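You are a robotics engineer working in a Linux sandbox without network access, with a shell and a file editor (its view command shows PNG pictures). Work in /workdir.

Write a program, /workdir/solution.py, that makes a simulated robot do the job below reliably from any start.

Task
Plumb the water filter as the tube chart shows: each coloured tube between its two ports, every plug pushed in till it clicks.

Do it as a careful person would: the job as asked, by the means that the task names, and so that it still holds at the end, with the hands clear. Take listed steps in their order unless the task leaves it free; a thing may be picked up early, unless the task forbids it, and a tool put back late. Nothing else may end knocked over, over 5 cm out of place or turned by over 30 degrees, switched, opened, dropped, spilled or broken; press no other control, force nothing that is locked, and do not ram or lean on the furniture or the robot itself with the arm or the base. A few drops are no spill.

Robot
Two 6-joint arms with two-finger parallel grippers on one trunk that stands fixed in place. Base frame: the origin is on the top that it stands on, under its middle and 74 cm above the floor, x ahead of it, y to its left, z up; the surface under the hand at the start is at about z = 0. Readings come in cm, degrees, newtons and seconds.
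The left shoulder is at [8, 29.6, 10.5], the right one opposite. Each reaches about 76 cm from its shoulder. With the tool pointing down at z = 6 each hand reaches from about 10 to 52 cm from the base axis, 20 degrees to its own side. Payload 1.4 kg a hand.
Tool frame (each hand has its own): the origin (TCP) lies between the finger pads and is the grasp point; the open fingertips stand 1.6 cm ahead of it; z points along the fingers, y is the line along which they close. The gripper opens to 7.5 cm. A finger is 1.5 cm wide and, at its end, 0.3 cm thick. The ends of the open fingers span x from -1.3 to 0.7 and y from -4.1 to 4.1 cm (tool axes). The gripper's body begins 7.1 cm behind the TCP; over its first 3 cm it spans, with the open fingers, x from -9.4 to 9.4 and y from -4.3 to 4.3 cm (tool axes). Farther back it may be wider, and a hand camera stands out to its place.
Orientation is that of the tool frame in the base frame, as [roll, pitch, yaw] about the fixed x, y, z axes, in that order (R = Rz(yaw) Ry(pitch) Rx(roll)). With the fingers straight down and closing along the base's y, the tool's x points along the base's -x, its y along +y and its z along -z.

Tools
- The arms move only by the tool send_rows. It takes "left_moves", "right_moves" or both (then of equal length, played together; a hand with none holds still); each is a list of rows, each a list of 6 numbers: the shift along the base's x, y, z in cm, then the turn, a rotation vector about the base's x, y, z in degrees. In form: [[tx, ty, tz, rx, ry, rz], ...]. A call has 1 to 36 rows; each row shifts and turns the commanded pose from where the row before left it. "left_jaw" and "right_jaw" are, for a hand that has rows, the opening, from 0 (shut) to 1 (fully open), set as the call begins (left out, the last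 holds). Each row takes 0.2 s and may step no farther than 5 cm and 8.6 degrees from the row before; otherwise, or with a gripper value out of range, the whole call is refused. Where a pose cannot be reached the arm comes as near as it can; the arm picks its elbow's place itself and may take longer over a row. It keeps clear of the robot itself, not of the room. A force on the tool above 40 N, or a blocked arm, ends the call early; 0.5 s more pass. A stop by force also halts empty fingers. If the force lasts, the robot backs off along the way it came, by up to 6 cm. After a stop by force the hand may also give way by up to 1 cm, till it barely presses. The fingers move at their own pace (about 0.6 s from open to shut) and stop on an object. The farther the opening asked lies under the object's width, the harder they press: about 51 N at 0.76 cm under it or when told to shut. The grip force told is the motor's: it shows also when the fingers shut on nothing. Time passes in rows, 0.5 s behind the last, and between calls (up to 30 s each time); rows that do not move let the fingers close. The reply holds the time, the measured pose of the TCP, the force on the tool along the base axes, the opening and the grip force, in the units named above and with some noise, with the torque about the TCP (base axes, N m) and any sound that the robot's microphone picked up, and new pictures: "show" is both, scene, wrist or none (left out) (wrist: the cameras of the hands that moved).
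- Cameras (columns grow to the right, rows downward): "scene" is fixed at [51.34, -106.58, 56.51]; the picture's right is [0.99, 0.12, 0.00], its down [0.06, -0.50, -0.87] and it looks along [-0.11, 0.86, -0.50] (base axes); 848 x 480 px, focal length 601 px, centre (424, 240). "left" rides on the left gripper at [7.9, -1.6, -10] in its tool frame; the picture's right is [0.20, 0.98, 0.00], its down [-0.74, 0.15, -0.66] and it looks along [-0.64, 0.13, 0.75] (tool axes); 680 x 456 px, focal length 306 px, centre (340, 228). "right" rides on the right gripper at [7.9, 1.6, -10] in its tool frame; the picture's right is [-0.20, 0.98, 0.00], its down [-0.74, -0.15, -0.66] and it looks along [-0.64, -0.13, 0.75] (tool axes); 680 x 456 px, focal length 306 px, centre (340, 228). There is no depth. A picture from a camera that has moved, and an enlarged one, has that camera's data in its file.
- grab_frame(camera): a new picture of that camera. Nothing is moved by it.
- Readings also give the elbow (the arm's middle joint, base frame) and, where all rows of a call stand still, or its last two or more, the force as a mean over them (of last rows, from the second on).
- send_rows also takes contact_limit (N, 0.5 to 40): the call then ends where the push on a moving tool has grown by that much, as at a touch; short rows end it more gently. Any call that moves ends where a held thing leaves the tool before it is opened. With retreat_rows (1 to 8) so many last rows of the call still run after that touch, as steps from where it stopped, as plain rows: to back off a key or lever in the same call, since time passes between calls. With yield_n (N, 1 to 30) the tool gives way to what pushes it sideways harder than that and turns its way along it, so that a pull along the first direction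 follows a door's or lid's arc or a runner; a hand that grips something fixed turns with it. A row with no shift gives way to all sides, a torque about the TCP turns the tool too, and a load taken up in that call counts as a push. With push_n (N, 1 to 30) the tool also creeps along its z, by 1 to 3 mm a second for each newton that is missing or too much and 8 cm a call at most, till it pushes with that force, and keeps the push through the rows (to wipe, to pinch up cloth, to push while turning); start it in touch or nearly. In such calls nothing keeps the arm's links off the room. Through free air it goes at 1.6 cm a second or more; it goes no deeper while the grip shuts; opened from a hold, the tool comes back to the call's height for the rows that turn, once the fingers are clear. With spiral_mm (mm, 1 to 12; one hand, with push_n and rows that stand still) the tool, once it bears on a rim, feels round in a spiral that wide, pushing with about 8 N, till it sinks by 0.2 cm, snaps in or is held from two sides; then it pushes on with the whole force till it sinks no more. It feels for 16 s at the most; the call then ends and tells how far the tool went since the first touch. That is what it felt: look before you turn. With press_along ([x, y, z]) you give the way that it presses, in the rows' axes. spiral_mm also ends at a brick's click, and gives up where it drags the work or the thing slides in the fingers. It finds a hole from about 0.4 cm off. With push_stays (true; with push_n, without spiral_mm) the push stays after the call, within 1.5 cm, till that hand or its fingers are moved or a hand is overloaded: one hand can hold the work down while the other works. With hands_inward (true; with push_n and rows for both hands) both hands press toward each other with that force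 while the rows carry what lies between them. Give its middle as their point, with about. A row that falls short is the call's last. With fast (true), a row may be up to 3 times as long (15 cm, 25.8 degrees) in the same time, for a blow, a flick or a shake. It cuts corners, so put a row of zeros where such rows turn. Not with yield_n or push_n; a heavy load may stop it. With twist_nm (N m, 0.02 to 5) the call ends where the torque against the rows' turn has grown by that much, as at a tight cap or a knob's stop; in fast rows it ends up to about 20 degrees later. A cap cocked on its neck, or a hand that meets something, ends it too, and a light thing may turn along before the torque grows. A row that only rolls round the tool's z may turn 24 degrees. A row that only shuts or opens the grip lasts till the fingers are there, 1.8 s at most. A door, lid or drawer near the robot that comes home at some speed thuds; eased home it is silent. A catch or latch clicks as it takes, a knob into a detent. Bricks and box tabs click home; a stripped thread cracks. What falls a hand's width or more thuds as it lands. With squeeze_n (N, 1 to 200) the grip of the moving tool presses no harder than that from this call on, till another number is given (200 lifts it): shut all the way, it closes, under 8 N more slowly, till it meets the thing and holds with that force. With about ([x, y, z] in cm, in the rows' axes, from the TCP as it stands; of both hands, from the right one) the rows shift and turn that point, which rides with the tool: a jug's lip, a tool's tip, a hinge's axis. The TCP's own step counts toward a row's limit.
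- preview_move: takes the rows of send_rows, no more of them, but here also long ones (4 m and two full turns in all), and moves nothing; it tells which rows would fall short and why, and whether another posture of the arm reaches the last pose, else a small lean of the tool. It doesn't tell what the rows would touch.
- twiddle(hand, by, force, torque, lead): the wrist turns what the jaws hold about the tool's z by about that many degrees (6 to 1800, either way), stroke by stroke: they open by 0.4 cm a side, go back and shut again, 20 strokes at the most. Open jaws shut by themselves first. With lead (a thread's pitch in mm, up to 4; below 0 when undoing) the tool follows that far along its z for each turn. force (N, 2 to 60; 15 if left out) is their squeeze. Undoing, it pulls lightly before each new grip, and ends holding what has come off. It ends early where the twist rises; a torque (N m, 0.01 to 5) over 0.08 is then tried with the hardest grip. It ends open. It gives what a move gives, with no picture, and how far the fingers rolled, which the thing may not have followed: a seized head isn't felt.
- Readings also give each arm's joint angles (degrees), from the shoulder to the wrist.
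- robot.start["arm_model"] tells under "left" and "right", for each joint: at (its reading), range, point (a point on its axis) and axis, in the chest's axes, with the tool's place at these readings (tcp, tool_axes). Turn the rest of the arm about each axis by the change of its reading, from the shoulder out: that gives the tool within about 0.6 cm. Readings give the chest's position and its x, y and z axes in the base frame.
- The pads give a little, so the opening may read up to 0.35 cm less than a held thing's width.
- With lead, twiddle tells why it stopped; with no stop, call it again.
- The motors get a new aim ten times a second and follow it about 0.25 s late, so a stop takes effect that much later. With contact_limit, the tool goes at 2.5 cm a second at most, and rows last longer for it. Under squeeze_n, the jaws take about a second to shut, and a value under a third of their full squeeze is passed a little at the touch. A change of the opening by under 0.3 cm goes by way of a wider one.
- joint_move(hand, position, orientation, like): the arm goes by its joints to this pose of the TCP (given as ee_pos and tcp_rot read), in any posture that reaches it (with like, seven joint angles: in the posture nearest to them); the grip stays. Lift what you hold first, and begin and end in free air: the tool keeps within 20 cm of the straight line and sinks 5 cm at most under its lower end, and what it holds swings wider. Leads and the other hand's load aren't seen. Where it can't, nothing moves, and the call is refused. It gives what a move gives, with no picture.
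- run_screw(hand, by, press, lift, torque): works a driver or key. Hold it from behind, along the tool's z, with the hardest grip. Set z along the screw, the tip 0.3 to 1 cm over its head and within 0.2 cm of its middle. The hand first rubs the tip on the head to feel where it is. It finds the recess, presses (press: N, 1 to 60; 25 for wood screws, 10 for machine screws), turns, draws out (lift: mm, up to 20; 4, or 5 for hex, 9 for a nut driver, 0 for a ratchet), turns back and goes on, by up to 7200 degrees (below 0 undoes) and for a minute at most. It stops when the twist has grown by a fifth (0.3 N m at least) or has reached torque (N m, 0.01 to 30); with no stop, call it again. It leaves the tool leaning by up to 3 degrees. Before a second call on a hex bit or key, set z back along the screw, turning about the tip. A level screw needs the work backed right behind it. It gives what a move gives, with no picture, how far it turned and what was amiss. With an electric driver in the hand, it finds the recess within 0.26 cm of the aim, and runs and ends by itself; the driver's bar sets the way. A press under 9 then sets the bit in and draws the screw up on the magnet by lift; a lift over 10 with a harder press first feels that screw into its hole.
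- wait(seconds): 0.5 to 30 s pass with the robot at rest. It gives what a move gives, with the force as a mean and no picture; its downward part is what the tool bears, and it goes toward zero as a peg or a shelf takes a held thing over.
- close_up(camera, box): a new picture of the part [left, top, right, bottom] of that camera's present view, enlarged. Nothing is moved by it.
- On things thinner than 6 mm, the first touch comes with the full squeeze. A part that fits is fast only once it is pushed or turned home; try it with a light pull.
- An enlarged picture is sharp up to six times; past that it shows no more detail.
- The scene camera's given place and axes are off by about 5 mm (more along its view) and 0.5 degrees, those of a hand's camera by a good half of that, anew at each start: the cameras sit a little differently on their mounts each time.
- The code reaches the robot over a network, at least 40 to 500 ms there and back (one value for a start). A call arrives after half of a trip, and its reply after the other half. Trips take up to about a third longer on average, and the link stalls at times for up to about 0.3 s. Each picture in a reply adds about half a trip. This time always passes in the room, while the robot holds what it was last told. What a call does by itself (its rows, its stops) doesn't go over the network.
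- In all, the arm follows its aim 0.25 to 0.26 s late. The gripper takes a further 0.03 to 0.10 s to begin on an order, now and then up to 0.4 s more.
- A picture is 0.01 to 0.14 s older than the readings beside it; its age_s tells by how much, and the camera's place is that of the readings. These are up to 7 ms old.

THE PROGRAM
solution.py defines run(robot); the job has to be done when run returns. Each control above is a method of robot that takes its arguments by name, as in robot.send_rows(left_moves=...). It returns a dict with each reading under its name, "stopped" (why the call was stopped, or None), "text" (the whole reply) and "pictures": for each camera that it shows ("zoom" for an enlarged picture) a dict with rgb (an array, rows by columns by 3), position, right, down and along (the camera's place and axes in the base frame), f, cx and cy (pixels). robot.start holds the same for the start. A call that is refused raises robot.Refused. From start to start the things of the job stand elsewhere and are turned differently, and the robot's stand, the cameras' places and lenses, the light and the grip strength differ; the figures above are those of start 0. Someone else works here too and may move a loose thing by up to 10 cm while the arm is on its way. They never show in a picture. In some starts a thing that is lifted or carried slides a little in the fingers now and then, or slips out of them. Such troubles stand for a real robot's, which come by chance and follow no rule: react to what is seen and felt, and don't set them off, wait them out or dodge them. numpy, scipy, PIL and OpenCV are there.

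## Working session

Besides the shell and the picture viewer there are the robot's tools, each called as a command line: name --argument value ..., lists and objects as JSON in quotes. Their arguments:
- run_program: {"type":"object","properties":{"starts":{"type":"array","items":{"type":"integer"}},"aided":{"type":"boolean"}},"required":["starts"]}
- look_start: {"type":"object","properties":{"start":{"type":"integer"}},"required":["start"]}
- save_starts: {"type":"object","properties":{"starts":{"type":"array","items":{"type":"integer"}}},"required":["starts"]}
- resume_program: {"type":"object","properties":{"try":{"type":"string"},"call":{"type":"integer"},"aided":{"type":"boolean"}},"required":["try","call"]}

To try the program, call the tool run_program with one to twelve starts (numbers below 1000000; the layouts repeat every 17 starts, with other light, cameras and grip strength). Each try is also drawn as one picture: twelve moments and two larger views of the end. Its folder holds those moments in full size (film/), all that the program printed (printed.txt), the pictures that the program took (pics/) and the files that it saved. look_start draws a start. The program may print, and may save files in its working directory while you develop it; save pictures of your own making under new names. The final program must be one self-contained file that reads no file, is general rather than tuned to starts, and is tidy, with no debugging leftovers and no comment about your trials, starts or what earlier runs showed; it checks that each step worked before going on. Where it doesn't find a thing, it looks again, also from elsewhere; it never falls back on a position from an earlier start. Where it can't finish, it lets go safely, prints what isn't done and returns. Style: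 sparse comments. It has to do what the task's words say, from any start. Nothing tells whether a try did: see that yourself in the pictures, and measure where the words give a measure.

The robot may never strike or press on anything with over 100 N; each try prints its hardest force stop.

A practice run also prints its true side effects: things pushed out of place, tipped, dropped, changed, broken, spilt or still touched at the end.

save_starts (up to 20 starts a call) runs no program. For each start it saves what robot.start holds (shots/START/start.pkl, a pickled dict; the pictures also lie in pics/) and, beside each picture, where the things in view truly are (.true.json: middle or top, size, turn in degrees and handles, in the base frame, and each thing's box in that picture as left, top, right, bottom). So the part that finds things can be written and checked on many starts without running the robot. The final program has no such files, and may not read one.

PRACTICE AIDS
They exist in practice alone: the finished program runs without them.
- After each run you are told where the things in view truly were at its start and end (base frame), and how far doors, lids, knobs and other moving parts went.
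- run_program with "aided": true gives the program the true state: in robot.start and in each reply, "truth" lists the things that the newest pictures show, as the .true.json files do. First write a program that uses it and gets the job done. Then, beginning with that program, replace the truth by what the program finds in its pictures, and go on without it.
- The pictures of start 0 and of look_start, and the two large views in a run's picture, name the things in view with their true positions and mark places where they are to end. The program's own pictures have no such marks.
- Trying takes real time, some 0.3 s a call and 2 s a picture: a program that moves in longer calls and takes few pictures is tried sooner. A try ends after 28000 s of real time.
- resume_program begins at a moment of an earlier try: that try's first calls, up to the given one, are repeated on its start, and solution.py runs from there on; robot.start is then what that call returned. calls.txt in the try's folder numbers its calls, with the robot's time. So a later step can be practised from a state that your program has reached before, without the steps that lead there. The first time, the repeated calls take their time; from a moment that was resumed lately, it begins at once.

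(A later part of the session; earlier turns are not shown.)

```bash
cd /workdir; wc -l parts/*.py dev/wrap.py; cat parts/p1_geometry.py parts/p2_calibration.py
```

```text
  182 parts/p1_geometry.py
  251 parts/p2_calibration.py
  156 parts/p3_room.py
  144 parts/p4_arm.py
  256 parts/p5_sight.py
  212 parts/p6_plan.py
  381 parts/p7_job.py
  108 dev/wrap.py
 1690 total
"""Plumbs the water filter as its tube chart shows.

The right arm calibrates itself on the filter's ports. For each tube it then picks one plug
at a slant (turning the tube on the table first if need be), pushes it into its port, and
takes the other plug, which hangs beside it, to the second port. Units: cm, degrees, newtons.
"""
import copy

import cv2
import numpy as np
from scipy import ndimage
from scipy.optimize import least_squares
from scipy.spatial import ConvexHull
from scipy.spatial.transform import Rotation

UP = np.array([0., 0., 1.])

# The arms
SHOULDER = {'left': np.array([6., 30., 10.5]), 'right': np.array([6., -30., 10.5])}
UPPER, FORE, FORE_ANGLE = 26.4, np.hypot(24.5, 6.0), np.degrees(np.arctan2(6.0, 24.5))
WRIST, TOOL_X, TOOL_Z = 7.4, 4.4, 16.63
Q_LOW = np.array([-140., -70, 24, -88, 2, -118])
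Q_HIGH = np.array([140., 118, 175, 88, 178, 118])
STIFFNESS = np.array([80., 80, 80, 10, 10, 10])  # N m per radian
JAW = 7.5
PARKED = np.array([-5., -22, 88, 85, 90, 0])

# The filter, in its own frame: origin under its middle, x away from the labels' reader
PORT_TOP = 6.1
PORTS = {
    'FEED': (-5.02, 17.73), 'SEDIMENT OUT': (-8.5, 11.16), 'CARBON OUT': (-8.5, 4.16),
    'PUMP OUT': (-8.5, -2.84), 'WASTE': (-8.5, -8.93), 'PURE': (-8.5, -12.73),
    'TAP': (-3.5, -17.43), 'DRAIN': (8.5, -17.43), 'MEMBRANE IN': (8.5, -10.83),
    'PUMP IN': (8.5, -2.84), 'CARBON IN': (8.5, 4.16), 'SEDIMENT IN': (8.5, 11.16)}
PORT_NAMES = list(PORTS)
PORT_XYZ = np.array([(*PORTS[name], PORT_TOP) for name in PORT_NAMES])
BOARD_HALF = np.array([12.5, 20.5, 0.5])
CARTRIDGES = (11.16, 4.16, -2.84, -10.83)

# A plug is given by the middle of its body and its axis toward the stem
PLUG_RADIUS, PLUG_FRONT, PLUG_TIP, PLUG_REAR = 0.75, 1.15, 2.65, -1.95
TUBE_RADIUS, U_WIDTH = 0.32, 5.2

# The chart, in its own frame: origin under the middle of its lower edge
CHART_HALF, CHART_HEIGHT, CHART_LEAN = 21.2, 30.2, 29.0


def unit(v):
    v = np.asarray(v, float)
    return v / np.maximum(np.linalg.norm(v, axis=-1, keepdims=True), 1e-12)


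def norm(v):
    return np.linalg.norm(v, axis=-1)


def heading(degrees):
    a = np.radians(degrees)
    return np.stack([np.cos(a), np.sin(a), np.zeros_like(a)], -1)


def azimuth(v):
    return np.degrees(np.arctan2(v[..., 1], v[..., 0]))


def angle(a, b):
    return np.degrees(np.arccos(np.clip((unit(a) * unit(b)).sum(-1), -1, 1)))


def wrap(degrees):
    return (degrees + 180) % 360 - 180


def turn(v):
    """Rotation matrices for rotation vectors."""
    v = np.asarray(v, float)
    return Rotation.from_rotvec(np.radians(v.reshape(-1, 3))).as_matrix().reshape(v.shape + (3,))


def turn_vector(R):
    return np.degrees(Rotation.from_matrix(R).as_rotvec())


def turn_onto(a, b):
    return turn(unit(np.cross(a, b)) * angle(a, b)[..., None])


def pose(R, p):
    R, p = np.asarray(R, float), np.asarray(p, float)
    T = np.zeros(np.broadcast_shapes(R.shape[:-2], p.shape[:-1]) + (4, 4))
    T[..., :3, :3], T[..., :3, 3], T[..., 3, 3] = R, p, 1
    return T


def nudge(v):
    return pose(turn(v[3:]), v[:3])


def flat_pose(x, y, yaw):
    return pose(turn([0, 0, yaw]), [x, y, 0])


def shifted(T, d):
    return pose(T[..., :3, :3], T[..., :3, 3] + d)


def inverse(T):
    R = np.swapaxes(T[..., :3, :3], -1, -2)
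    return pose(R, -(R @ T[..., :3, 3:])[..., 0])


def apply(T, points):
    """Points (k, 3) or one point, moved by one pose or by each of many."""
    points = np.asarray(points, float)
    moved = points @ np.swapaxes(T[..., :3, :3], -1, -2)
    return moved + (T[..., None, :3, 3] if T.ndim > 2 and points.ndim > 1 else T[..., :3, 3])


def grid(*axes):
    return [g.ravel() for g in np.meshgrid(*axes, indexing='ij')]


def links(hand, q):
    """Shoulder, elbow, forearm root, wrist and wrist centre, and the tool's pose."""
    q = np.radians(np.asarray(q, float))
    out = heading(np.degrees(q[..., 0]))
    side = np.cross(UP, out)

    def ray(a):
        return np.sin(a)[..., None] * out + np.cos(a)[..., None] * UP

    bend, pitch = q[..., 1] + q[..., 2], q[..., 1] + q[..., 2] + q[..., 3]
    shoulder = SHOULDER[hand] + 2 * out
    elbow = shoulder + UPPER * ray(q[..., 1])
    root = elbow + 6 * ray(bend - np.pi / 2)
    wrist = root + 24.5 * ray(bend)
    centre = wrist + WRIST * ray(pitch)
    s, c = np.sin(q[..., 4:5]), np.cos(q[..., 4:5])
    z = s * ray(pitch) + c * side
    x = np.cos(q[..., 5:6]) * ray(pitch + np.pi / 2) + np.sin(q[..., 5:6]) * (s * side - c * ray(pitch))
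    T = pose(np.stack([x, np.cross(z, x), z], -1), centre + TOOL_X * x + TOOL_Z * z)
    return (shoulder, elbow, root, wrist, centre, ray(pitch - np.pi / 2)), T


def forward(hand, q):
    return links(hand, q)[1]


def joints(hand, T):
    """Joint angles (elbow up, signs as on the right arm) for tool poses; nan where out of reach."""
    x, z = T[..., :3, 0], T[..., :3, 2]
    w = T[..., :3, 3] - TOOL_X * x - TOOL_Z * z - SHOULDER[hand]
    q1 = np.arctan2(w[..., 1], w[..., 0])
    c, s = np.cos(q1), np.sin(q1)
    z_out, z_side = c * z[..., 0] + s * z[..., 1], c * z[..., 1] - s * z[..., 0]
    x_out, x_side = c * x[..., 0] + s * x[..., 1], c * x[..., 1] - s * x[..., 0]
    pitch = np.arctan2(z_out, z[..., 2]) % (2 * np.pi)
    lean = np.arcsin(np.clip(z_side, -1, 1))
    along = np.sin(pitch) * x_out + np.cos(pitch) * x[..., 2]
    roll = np.arctan2(x_side * np.cos(lean) - along * np.sin(lean),
                      np.cos(pitch) * x_out - np.sin(pitch) * x[..., 2])
    r = np.hypot(w[..., 0], w[..., 1]) - 2 - WRIST * np.sin(pitch)
    h = w[..., 2] - WRIST * np.cos(pitch)
    with np.errstate(invalid='ignore'):
        bend = np.arccos((r * r + h * h - UPPER ** 2 - FORE ** 2) / (2 * UPPER * FORE))
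    q2 = np.arctan2(r, h) - np.arctan2(FORE * np.sin(bend), UPPER + FORE * np.cos(bend))
    q3 = bend + np.radians(FORE_ANGLE)
    return np.degrees(np.stack([q1, q2, q3, pitch - q2 - q3, np.pi / 2 - lean, roll], -1))


def joint_room(q):
    return np.nan_to_num(np.minimum(q - Q_LOW, Q_HIGH - q), nan=-99).min(-1)


def tool_axes(axis, closing, theta):
    """The tool's axes when a plug along `axis` lies theta degrees from its z toward its x."""
    y = unit(closing - (closing * axis).sum(-1, keepdims=True) * axis)
    t = np.radians(theta)[..., None]
    z = np.cos(t) * axis - np.sin(t) * np.cross(y, axis)
    return np.stack([np.cross(y, z), np.broadcast_to(y, z.shape), z], -1)


class View:
    """A picture, with the pose of its camera."""

    def __init__(self, picture, camera, q=None, gap=None):
        self.rgb = picture['rgb']
        self.f, self.centre = picture['f'], np.array([picture['cx'], picture['cy']])
        self.size = np.array(self.rgb.shape[1::-1])
        self.camera, self.q, self.gap = camera, q, gap
        self.hidden = np.zeros(self.rgb.shape[:2], np.uint8)

    def project(self, points, camera=None):
        local = apply(inverse(self.camera if camera is None else camera), points)
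        return self.centre + self.f * local[..., :2] / np.maximum(local[..., 2:], 1e-2)

    def ray(self, uv):
        d = (np.asarray(uv, float) - self.centre) / self.f
        return unit(np.concatenate([d, np.ones_like(d[..., :1])], -1) @ self.camera[:3, :3].T)

    def sample(self, image, uv, outside=np.nan):
        """Values of an image of this view at the pixels uv (rows, columns, 2)."""
        uv = np.clip(uv, -1e4, 1e4).astype(np.float32) - 0.5
        return cv2.remap(image, uv[..., 0], uv[..., 1], cv2.INTER_LINEAR, borderValue=(outside,) * 4)

    def sees(self, points):
        uv = np.floor(np.clip(self.project(points), -1e4, 1e4)).astype(int)
        inside = ((uv >= 1) & (uv < self.size - 1)).all(-1)
        uv = np.clip(uv, 0, self.size - 1)
        return inside & (self.hidden[uv[..., 1], uv[..., 0]] == 0)

    def hide(self, points, pad=0):
        """Marks the convex hull of these points as out of sight."""
        local = apply(inverse(self.camera), points)
        if (local[:, 2] > 1).sum() > 2:
            hull = cv2.convexHull(np.clip(self.project(points[local[:, 2] > 1]), -2e4, 2e4).astype(np.int32))
            cv2.fillConvexPoly(self.hidden, hull, 1)
            if pad >= 1:
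                cv2.polylines(self.hidden, [hull], True, 1, int(2 * pad))

    def pixels(self):
        """The picture in floats, nan where it is hidden."""
        image = self.rgb.astype(np.float32)
        image[self.hidden > 0] = np.nan
        return image


def disc(inner, outer, step):
    n = int(1 / step) + 1
    r = np.hypot(*np.mgrid[-n:n + 1, -n:n + 1]) * step
    k = np.clip((outer - r) / step + 0.5, 0, 1) * (np.clip((r - inner) / step + 0.5, 0, 1) if inner else 1)
    return (k / k.sum()).astype(np.float32)


def port_likeness(grey, step):
    """How much each place of a top view looks like a dark hole in an even collar; and the contrast."""
    known, grey = np.isfinite(grey).astype(np.float32), np.nan_to_num(grey)

    def stats(kernel):
        mean = cv2.filter2D(grey, -1, kernel)
        return mean, np.sqrt(np.maximum(cv2.filter2D(grey * grey, -1, kernel) - mean ** 2, 0))

    collar, collar_spread = stats(disc(0.42, 0.8, step))
    contrast = collar - cv2.filter2D(grey, -1, disc(0, 0.3, step))
    score = contrast / (collar_spread + 0.5 * stats(disc(0, 0.22, step))[1] + 0.06 * collar + 1)
    return score * (cv2.filter2D(known, -1, disc(0, 0.8, step)) > 0.999), contrast


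def port_candidates(view, frame, half):
    step = 0.08
    x, y = np.meshgrid(np.arange(-half[0], half[0], step), np.arange(-half[1], half[1], step), indexing='ij')
    points = apply(frame, np.stack([x, y, np.full_like(x, PORT_TOP)], -1))
    score = port_likeness(view.sample(view.pixels().mean(2), view.project(points)), step)[0]
    peaks = np.argwhere((score == cv2.dilate(score, np.ones((13, 13)))) & (score > 1.0))
    peaks = peaks[np.argsort(-score[tuple(peaks.T)])[:24]]
    return points[tuple(peaks.T)], score[tuple(peaks.T)]


def locate_ports(view, ports, reach):
    """Indices and pixels of the ports that are seen within `reach` of where they should be."""
    step, grey = 0.025, view.pixels().mean(2)
    m = int(reach / step)
    n = m + 42
    x, y = np.mgrid[-n:n + 1, -n:n + 1] * step
    found, pixels = [], []
    for i in np.flatnonzero(view.sees(ports)):
        if angle(view.camera[:3, 3] - ports[i], UP) > 62:
            continue
        patch = view.sample(grey, view.project(ports[i] + np.stack([x, y, 0 * x], -1)))
        score, contrast = (a[n - m:n + m + 1, n - m:n + m + 1] for a in port_likeness(patch, step))
        if score.max() < 1.2:
            continue
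        a, b = np.unravel_index((contrast * (score > 0.6 * score.max())).argmax(), score.shape)
        if 0 < a < 2 * m and 0 < b < 2 * m:
            offset = [peak_offset(contrast[a - 1:a + 2, b]) + a - m, peak_offset(contrast[a, b - 1:b + 2]) + b - m, 0]
            found.append(i)
            pixels.append(view.project(ports[i] + step * np.array(offset)))
    return np.array(found, int), np.array(pixels).reshape(-1, 2)


def peak_offset(three):
    a, b, c = three
    return np.clip(0.5 * (a - c) / np.minimum(a - 2 * b + c, -1e-9), -1, 1)


def resect(view, points, pixels, shift, tilt):
    """The camera pose that shows points at pixels, near the view's own; and each point's error."""
    weight = 0.2 / np.repeat([shift, tilt], 3)

    def errors(v):
        return np.r_[(view.project(points, view.camera @ nudge(v)) - pixels).ravel() * 306 / view.f, v * weight]

    fit = least_squares(errors, np.zeros(6), loss='soft_l1', f_scale=0.5)
    return view.camera @ nudge(fit.x), norm(fit.fun[:-6].reshape(-1, 2))


def find_board(view, near=None):
    """The filter's pose as this view shows it, with the ports seen and their pixels; or None."""
    frame, half = (flat_pose(38, -22, 0), (34, 40)) if near is None else (near, (24, 32))
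    points, score = port_candidates(view, frame, half)
    if len(points) < 4:
        return None
    seen, model = points[:, 0] + 1j * points[:, 1], PORT_XYZ[:, 0] + 1j * PORT_XYZ[:, 1]
    a, b, i, j = grid(*map(np.arange, (len(seen), len(seen), 12, 12)))
    a, b, i, j = (k[(a < b) & (i != j) & (b < 12)] for k in (a, b, i, j))
    scale = (seen[a] - seen[b]) / (model[i] - model[j])
    keep = (abs(abs(scale) - 1) < 0.15) & (scale.real > 0) & (abs(model[i] - model[j]) > 6)
    scale, origin = scale[keep], (seen[a] - scale * model[i])[keep]
    miss = abs((origin[:, None] + scale[:, None] * model)[:, :, None] - seen)
    votes = (np.clip(1 - miss / 1.5, 0, 1) * np.minimum(score, 2.5)).max(2).sum(1)
    best, read = None, view.camera
    for k in np.argsort(-votes)[:40:4]:
        board = flat_pose(origin[k].real, origin[k].imag, np.degrees(np.angle(scale[k])))
        ports, matched = apply(board, PORT_XYZ), miss[k].min(1) < 1.3
        if matched.sum() < 4:
            continue
        view.camera = resect(view, ports[matched], view.project(points[miss[k].argmin(1)[matched]]), 2, 5)[0]
        found, pixels = locate_ports(view, ports, 0.3)
        if len(found) >= 4:
            error = resect(view, ports[found], pixels, 2, 5)[1]
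            good = error < 0.6
            if best is None or good.sum() > len(best[1]):
                best = board, found[good], pixels[good]
        view.camera = read
    return best


class Calibration:
    """Where one arm's tool and camera truly are for a reading, and where the filter is.

    The unknowns: the tilt and height of the arm's foot, the joints' offsets, the camera's
    mount, the joints' sag under the arm's weight, and the filter's place on the table.
    """
    SPREAD = np.r_[0.8, 0.8, 0.3, [0.8] * 3, [2.5] * 3, [0.35] * 3, [0.3] * 3, 0.06, 0.1, 0.5, 0.5, 30, 30, 30]
    USUAL = np.r_[np.zeros(15), 0.03, 0.08, 0.4, 0.4, 0, 0, 0]
    SHAKE = np.repeat([0.06, 0.15], 3)

    def __init__(self, hand, mount):
        self.hand, self.given_mount = hand, mount
        self.values, self.sightings = self.USUAL.copy(), []

    @property
    def board(self):
        return flat_pose(*self.values[19:])

    @property
    def mount(self):
        return self.given_mount @ nudge(self.values[9:15])

    def foot(self, v):
        R = turn([v[0], v[1], 0])
        return pose(R, SHOULDER[self.hand] - R @ SHOULDER[self.hand] + v[2] * UP)

    def bias(self, q, v):
        (shoulder, elbow, _, wrist, centre, outward), T = links(self.hand, q)
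        side = np.cross(UP, heading(q[..., 0]))
        hand = centre + 5 * T[..., :3, 2]

        def lever(point, pivot, axis):
            return -0.1 * (np.cross(point - pivot, UP) * axis).sum(-1)

        load = np.stack([1.7 * lever(elbow, shoulder, side) + lever(wrist, shoulder, side) + 1.2 * lever(hand, shoulder, side),
                         lever(wrist, elbow, side) + 1.2 * lever(hand, elbow, side),
                         1.2 * lever(hand, wrist, side), 1.2 * lever(hand, centre, -outward)], -1)
        none = np.zeros_like(load[..., :1])
        return v[3:9] + np.concatenate([none, load * v[15:19], none], -1)

    def tool(self, q, v=None):
        v = self.values if v is None else v
        return self.foot(v) @ forward(self.hand, q + self.bias(q, v))

    def reading(self, T):
        """The joint readings at which the tool truly has the pose T."""
        q = joints(self.hand, inverse(self.foot(self.values)) @ T)
        return q - self.bias(q, self.values)

    def note(self, view, found, pixels):
        ports = apply(self.board, PORT_XYZ[found])
        here = view.project(ports)
        J = np.stack([(view.project(ports, view.camera @ nudge(d)) - here).ravel() for d in np.diag(self.SHAKE)], 1)
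        noise = 0.15 * np.sqrt(view.f / 306)
        whiten = np.linalg.inv(np.linalg.cholesky(J @ J.T + noise ** 2 * np.eye(len(J))))
        self.sightings.append((view.q, PORT_XYZ[found], (pixels - view.centre) / view.f, whiten * view.f))

    def fit(self):
        q = np.array([s[0] for s in self.sightings])

        def errors(v):
            seen_from = inverse(self.tool(q, v) @ self.given_mount @ nudge(v[9:15])) @ flat_pose(*v[19:])
            out = [((v - self.USUAL) / self.SPREAD)[:19]]
            for T, (_, ports, slopes, whiten) in zip(seen_from, self.sightings):
                local = apply(T, ports)
                out.append(whiten @ (local[:, :2] / local[:, 2:] - slopes).ravel())
            return np.concatenate(out)

        self.values = least_squares(errors, self.values, loss='soft_l1', f_scale=3, x_scale=self.SPREAD,
                                    max_nfev=40).x


def calibrate(cal, views):
    """Fits a calibration to the ports in the first views; tells whether enough of them were seen."""
    boards = sorted(((find_board(view), view) for view in views), key=lambda item: -len(item[0][1]) if item[0] else 0)
    if not boards[0][0] or len(boards[0][0][1]) < 6:
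        return False
    board, cal.sightings = boards[0][0][0], []
    cal.values[19:] = board[0, 3], board[1, 3], azimuth(board[:3, 0])
    for seen, view in boards:
        if seen and len(seen[1]) >= 5 and norm(seen[0][:3, 3] - board[:3, 3]) < 6:
            cal.note(view, *seen[1:])
    for reach in (0.8, 0.4, None):
        cal.fit()
        for view in views:
            view.camera = cal.tool(view.q) @ cal.mount
        if reach:
            sightings = [(view, *locate_ports(view, apply(cal.board, PORT_XYZ), reach)) for view in views]
            sightings = [sighting for sighting in sightings if len(sighting[1]) >= 2]
            if len(sightings) < 4:
                return False
            cal.sightings = []
            for sighting in sightings:
                cal.note(*sighting)
    return True


def reading_pose(reply, hand):
    return pose(Rotation.from_euler('xyz', reply[hand + '_tcp_rot'], degrees=True).as_matrix(), reply[hand + '_ee_pos'])


def camera_pose(picture):
    axes = np.stack([picture['right'], picture['down'], picture['along']], 1)
    return pose(Rotation.from_matrix(axes).as_matrix(), picture['position'])
```

```bash
cd /workdir; cat parts/p3_room.py parts/p4_arm.py
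```

```text
def finger_spheres(gap):
    """Spheres (x, y, z, radius, margin) that fill the two fingers, in the tool's axes."""
    spots = [(0.15, 1.25, 0.35), (0.35, 0.4, 0.4), (-0.8, 0.45, 0.4), (0.25, -0.7, 0.5), (-1.3, -0.7, 0.5)]
    spots += [(x, -2.0, 0.7) for x in (0.05, -1.1, -2.1)] + [(x, -3.7, 1.0) for x in (-0.2, -1.8, -3.4)]
    spots += [(x, -5.8, 1.3) for x in (-0.5, -2.5, -4.4, -6.2, -8.0)]
    return np.array([(x, side * (gap / 2 + r - 0.1), z, r, 0.4 * r - 0.14) for x, z, r in spots for side in (-1, 1)])


HAND = np.array([(x, y, -8.4, 1.6, 0.4) for x in (-0.6, -3.1, -5.5, -7.9) for y in (-3, -1, 1, 3)]
                + [(-8.8, y, -7.7, 0.7, 0.4) for y in np.linspace(-3.8, 3.8, 7)]
                + [(-8.6, y, -5.3, 0.7, 0.4) for y in np.linspace(-3, 3, 6)]
                + [(-4.4, 0, z, 3.2, 0.5) for z in (-11, -13.8, -16.6)]
                + [(x, 0.8, -12, 0.7, 0.2) for x in (0.5, 2, 3.5, 5, 6.5)] + [(8.6, 1.6, -11, 2.0, 0.3)])


def body_spheres(hand, q, tool, gap):
    """Centres, radii and margins of spheres that fill the hand and the arm."""
    (shoulder, elbow, root, wrist, centre, outward), _ = links(hand, q)
    fixed = np.concatenate([finger_spheres(gap), HAND])
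    arm = [centre - 6.4 * outward, centre - 3.2 * outward, (wrist + centre) / 2 - 4 * outward, elbow, root]
    arm += [wrist + k * (root - wrist) for k in (0, 0.2, 0.4, 0.6, 0.8)]
    arm += [elbow + k * (shoulder - elbow) for k in (0.2, 0.4)]
    return (np.concatenate([apply(tool, fixed[:, :3]), np.stack(arm, -2)], -2),
            np.r_[fixed[:, 3], [3.3] * len(arm)], np.r_[fixed[:, 4], [0.8] * len(arm)])


def rod_distance(points, parts):
    """Each point's distance from the nearest rod."""
    points, parts = np.asarray(points, np.float32), np.asarray(parts, np.float32)
    a, d = parts[:, :3], parts[:, 3:6] - parts[:, :3]
    length = np.maximum((d * d).sum(1), 1e-6)
    along = points @ d.T - (a * d).sum(1)
    t = np.clip(along / length, 0, 1)
    square = (points * points).sum(1)[:, None] - 2 * points @ a.T + (a * a).sum(1) + t * (t * length - 2 * along)
    return (np.sqrt(np.maximum(square, 0)) - parts[:, 6]).min(1)


def rods(line, radius):
    """A polyline as rows of (start, end, radius)."""
    line = np.asarray(line, float)
    return np.c_[line[:-1], line[1:], np.broadcast_to(radius, len(line) - 1)]


class Room:
    """What the right arm has to keep clear of."""

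    def __init__(self, cal, parked):
        self.cal, self.chart = cal, None
        centres, radii, _ = body_spheres('left', parked, forward('left', parked), 0)
        keep = radii > 1.5
        self.robot = np.concatenate([
            np.c_[centres, centres, radii + 1][keep][12:], rods([(0, 0, 0), (0, 0, 4)], 6.5),
            rods([(0, 0, 8), (-18, 0, 70)], 4), rods([(6, 30, 0), (6, 30, 22)], 6),
            *[rods([(x, y - 8.5, -1), (x, y + 8.5, -1)], 2.6) for x in (4, 7.5) for y in (-30, 30)]])
        self.tubes, self.table = {}, None

    def filter_rods(self):
        board = self.cal.board
        parts = [rods(apply(board, [(x, y, 0), (x, y, PORT_TOP - 1.1)]), 1.15) for x, y in PORTS.values()]
        parts += [rods(apply(board, [(-4.9, y, 2.9), (4.9, y, 2.9)]), 2.5) for y in CARTRIDGES]
        return np.concatenate(parts)

    def span_table(self):
        """Takes the table to reach at least as far as the things that stand and lie on it."""
        corners = [apply(self.cal.board, np.stack(grid([-12.5, 12.5], [-20.5, 20.5], [0]), 1)),
                   apply(self.chart, np.stack(grid([0, 10], [-CHART_HALF, CHART_HALF], [0]), 1)),
                   [(2, -40, 0), (2, 40, 0), (-4, 0, 0)], *[v[:, :3] for v in self.tubes.values()]]
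        self.table = ConvexHull(np.concatenate(corners)[:, :2]).equations

    def overhang(self, points):
        return (points[..., :2] @ self.table[:, :2].T + self.table[:, 2]).max(-1)

    def firm_distance(self, points, level=False):
        """How far each point is from the nearest firm thing (with level: sideways, on the table)."""
        flat = points.reshape(-1, 3)
        out = rod_distance(flat, np.concatenate([self.robot, self.filter_rods()]))
        out = np.minimum(out, (abs(apply(inverse(self.cal.board), flat)) - BOARD_HALF)[:, :3 - level].max(1))
        if not level:
            out = np.minimum(out, flat[:, 2])
        if self.chart is not None:
            x, y, z = apply(inverse(self.chart), flat).T
            lean = np.radians(CHART_LEAN)
            face = z * np.sin(lean) - x * np.cos(lean)
            top = z - CHART_HEIGHT * np.cos(lean)
            out = np.minimum(out, np.maximum(np.maximum(face, top), abs(y) - CHART_HALF) - 0.5)
            out = np.minimum(out, 14 - x)
        return out.reshape(points.shape[:-1])

    def tube_distance(self, points, ignore=()):
        parts = [v for name, v in self.tubes.items() if name not in ignore]
        if not parts:
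            return np.full(points.shape[:-1], 99.0)
        return rod_distance(points.reshape(-1, 3), np.concatenate(parts)).reshape(points.shape[:-1])

    def distance(self, points, ignore=()):
        return np.minimum(self.firm_distance(points), self.tube_distance(points, ignore))

    def clearances(self, q, gap, ignore=(), load=None):
        """The least room, beyond the margins, to firm things and to tubes in each of the postures q."""
        q = np.atleast_2d(q)
        out = np.full((len(q), 2), -9.0)
        valid = joint_room(q) > 3
        for part in np.array_split(np.flatnonzero(valid), 1 + valid.sum() // 20) if valid.any() else ():
            tool = self.cal.tool(q[part])
            centres, radii, margins = body_spheres('right', q[part], tool, gap)
            shoulder, elbow = links('right', q[part])[0][:2]
            hand, upper = centres[:, :-9], (elbow - shoulder)[:, None]
            t = np.clip(((hand - shoulder[:, None]) * upper).sum(-1) / UPPER ** 2, 0, 1)
            own = np.minimum(norm(hand - shoulder[:, None] - t[..., None] * upper) - 3.5,
                             np.maximum(norm(hand[..., :2] - SHOULDER['right'][:2]) - 5.5, hand[..., 2] - 14))
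            out[part, 0] = np.minimum((self.firm_distance(centres) - radii - margins).min(1), (own - radii[:-9]).min(1))
            out[part, 1] = (self.tube_distance(centres, ignore) - radii - margins).min(1)
            if load is not None:
                out[part, 1] = np.minimum(out[part, 1], self.distance(load(tool), ignore).min(1) - 1)
        return out

    def clearance(self, q, gap, ignore=(), load=None):
        return self.clearances(q, gap, ignore, load).min(1)

    def route(self, start, goal, gap, ignore=(), load=None):
        """Postures from start to goal, joined by free straight lines in the joints; or None."""
        ends = np.array([start, goal])
        least = self.clearance(ends, gap, ignore, load) - 0.3
        if least[0] < -5:
            least[0] = -10

        def free(a, b):
            q = joint_line(a, b, 3.0)
            wanted = np.minimum(2.0, (least + 0.06 * np.maximum(abs(q[:, None] - ends).max(2) - 6, 0)).min(1))
            return all((self.clearance(q[k::4], gap, ignore, load) >= wanted[k::4]).all() for k in (2, 0, 1, 3))

        if free(start, goal):
            return [start, goal]
        rng = np.random.default_rng(0)
        mix = rng.choice([0, 0.5, 1], (300, 1)) + rng.normal(0, 0.25, (300, 6))
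        vias = start + np.clip(mix, 0, 1) * (goal - start) + rng.normal(0, 1, (300, 6)) * [12, 15, 15, 15, 15, 15]
        vias = np.clip(vias - [0, 12, 8, 0, 0, 0], Q_LOW + 5, Q_HIGH - 5)
        vias = vias[self.clearance(vias, gap, ignore, load) > 2]
        vias = vias[np.argsort(norm(vias - start) + norm(vias - goal))[:80]]
        first, last = [], []
        for via in vias:
            leaves, arrives = free(start, via), free(via, goal)
            if leaves and arrives:
                return [start, via, goal]
            for a, b in [(via, b) for b in last[:4] if leaves] + [(a, via) for a in first[:4] if arrives]:
                if free(a, b):
                    return [start, a, b, goal]
            first += [via] * leaves
            last += [via] * arrives
        return None


def joint_line(a, b, step):
    return np.linspace(a, b, 2 + int(abs(b - a).max() / step))


class Setback(Exception):
    """A step didn't work out."""


class Arm:
    """Moves the right arm by true poses and takes its pictures."""

    def __init__(self, robot):
        self.robot, self.state = robot, robot.start
        self.cal = Calibration('right', inverse(reading_pose(self.state, 'right'))
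                               @ camera_pose(self.state['pictures']['right']))
        self.room = Room(self.cal, PARKED)
        self.clicks = 0

    def posture(self, hand='right'):
        return joints(hand, reading_pose(self.state, hand))

    @property
    def tool(self):
        return self.cal.tool(self.posture())

    @property
    def gap(self):
        return self.state['right_grip_width']

    def send(self, poses, hand='right', start=None, rest=2, gap=None, **options):
        """Goes through these poses, given as they would be read; tells whether it was stopped."""
        poses = [reading_pose(self.state, hand) if start is None else start, *poses]
        rows = []
        for a, b in zip(poses, poses[1:]):
            step = np.r_[b[:3, 3] - a[:3, 3], turn_vector(b[:3, :3] @ a[:3, :3].T)]
            parts = 1 + int(max(norm(step[:3]) / 4.9, norm(step[3:]) / 8.5))
            rows += [(step / parts).tolist()] * parts
        rows += [[0.0] * 6] * rest
        if gap is not None:
            options[hand + '_jaw'] = gap / JAW
        for k in range(0, len(rows), 36):
            self.state = self.robot.send_rows(**{hand + '_moves': rows[k:k + 36]}, **options)
            self.clicks += any(line.startswith('heard') and 'snap' in line for line in self.state['text'].splitlines())
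            if self.state['stopped']:
                return True
        return False

    def follow(self, postures, hand='right', pace=1.0, **options):
        poses = []
        for a, b in zip(postures, postures[1:]):
            T = forward(hand, np.linspace(a, b, 21))
            length = 20 * max(norm(np.diff(T[:, :3, 3], axis=0)).max() / 4.6,
                              norm(turn_vector(T[1:, :3, :3] @ np.swapaxes(T[:-1, :3, :3], 1, 2))).max() / 8.0)
            n = int(length / pace) + 4
            speed = np.minimum(np.minimum(np.arange(1, n + 1), np.arange(n, 0, -1)), 3)
            poses.append(forward(hand, a + (np.cumsum(speed) / speed.sum())[:, None] * (b - a)))
        return self.send(np.concatenate(poses), hand, **options)

    def travel(self, goal, gap=None, ignore=(), load=None, **options):
        """Goes to a posture on a free way."""
        width = self.gap if gap is None else max(gap, self.gap)
        way = self.room.route(self.posture(), goal, width, ignore, load)
        if way is None:
            raise Setback('no free way')
        if self.follow(way, gap=gap, **options):
            raise Setback('the arm was stopped on its way')

    def slide(self, *goals, step=1.5, **options):
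        """Goes straight through true poses."""
        lines = [pose_line(a, b, step)[1:] for a, b in zip((self.tool, *goals), goals)]
        q = self.cal.reading(np.concatenate(lines))
        if joint_room(q).min() < -4:
            raise Setback('a pose is out of reach')
        if self.send(forward('right', q), **options):
            raise Setback('the hand was stopped')

    def settle(self, goal, point=(0, 0, 0), tries=4):
        """Works off what the soft joints leave over at a point of the tool."""
        for _ in range(tries):
            if norm((apply(self.tool, point) - apply(goal, point)) * [1, 1, 0.5]) < 0.1:
                break
            self.slide(goal)

    def lean(self, q, point, first, last):
        """Changes the force that a point of the tool puts on a firm thing, by the joints' springs."""
        forces = np.linspace(first, last, 2 + int(norm(last - first) / 3.5))
        levers = (apply(forward('right', q + 0.01 * np.eye(6)), point) - apply(forward('right', q), point)) / np.radians(1)
        aims = forward('right', q + np.degrees(forces @ levers.T / STIFFNESS))
        return self.send(aims[1:], start=aims[0])

    def relax(self, point):
        """Takes back the push that a search has left on the tool."""
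        for _ in range(2):
            force = np.array(self.state.get('right_mean force', self.state['right_wrist_force']))
            if norm(force) > 5:
                self.lean(self.posture(), point, -force, 0 * force)

    def back_off(self):
        """Takes a short step to where the hand has the most room."""
        here = self.tool
        steps = np.array([back * here[:3, k] + up * UP for k in (0, 2) for back in (0, -2, -4) for up in (0, 2, 4)])
        q = self.cal.reading(shifted(here, steps))
        best = (np.minimum(self.room.clearance(q, self.gap), 2.5) - 0.1 * norm(steps)).argmax()
        if joint_room(q[best]) > 0:
            self.send(forward('right', q[best:best + 1]))

    def grip(self, gap, **options):
        self.send([], rest=3, gap=gap, **options)
        return self.gap

    def view(self, picture):
        q = joints('right', camera_pose(picture) @ inverse(self.cal.given_mount))
        view = View(picture, self.cal.tool(q) @ self.cal.mount, q, self.gap)
        hide_fingers(view, self.cal.tool(q))
        return view

    def look(self):
        return self.view(self.robot.grab_frame(camera='right')['pictures']['right'])

    def close_up(self, point, half):
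        """An enlarged picture of what lies within `half` of a point."""
        lens = self.robot.start['pictures']['right']
        view = View(lens, self.tool @ self.cal.mount)
        rows = np.clip(half * view.f / norm(point - view.camera[:3, 3]), view.size[1] / 12, view.size[1] / 2)
        reach = rows * view.size / view.size[1]
        middle = np.clip(view.project(point), reach, view.size - reach)
        box = [int(round(k)) for k in np.r_[middle - reach, middle + reach]]
        return self.view(self.robot.close_up(camera='right', box=box)['pictures']['zoom'])


def pose_line(a, b, step):
    shift, twist = b[:3, 3] - a[:3, 3], turn_vector(b[:3, :3] @ a[:3, :3].T)
    t = np.linspace(0, 1, 2 + int(max(norm(shift), norm(twist) / 3) / step))[:, None]
    return pose(turn(t * twist) @ a[:3, :3], a[:3, 3] + t * shift)


def hide_fingers(view, tool):
    half = view.gap / 2
    edge = [(0.55, 1.6, 0.25), (-0.3, 1.6, 0.25), (-1.3, 0.5, 0.45), (0.75, 0, 0.55)]
    root = [(0.75, -1.5, 1.1), (-2.3, -1.5, 1.1)]
    base = [(0.75, -5, 2.7), (0.75, -6.2, 2.8), (-9.2, -4.8, 2.7), (-9.2, -6.2, 2.8)]
    for side in (-1, 1):
        for outline in (edge + root, root + base):
            view.hide(apply(tool, [(x, side * (half + t * k), z) for x, z, t in outline for k in (0, 1)]), view.f / 200)
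    wide = max(4.5, half + 2.9)
    view.hide(apply(tool, np.stack(grid([0.9, -9.2], [-wide, wide], [-6.0, -9.5]), 1)), view.f / 100)
```

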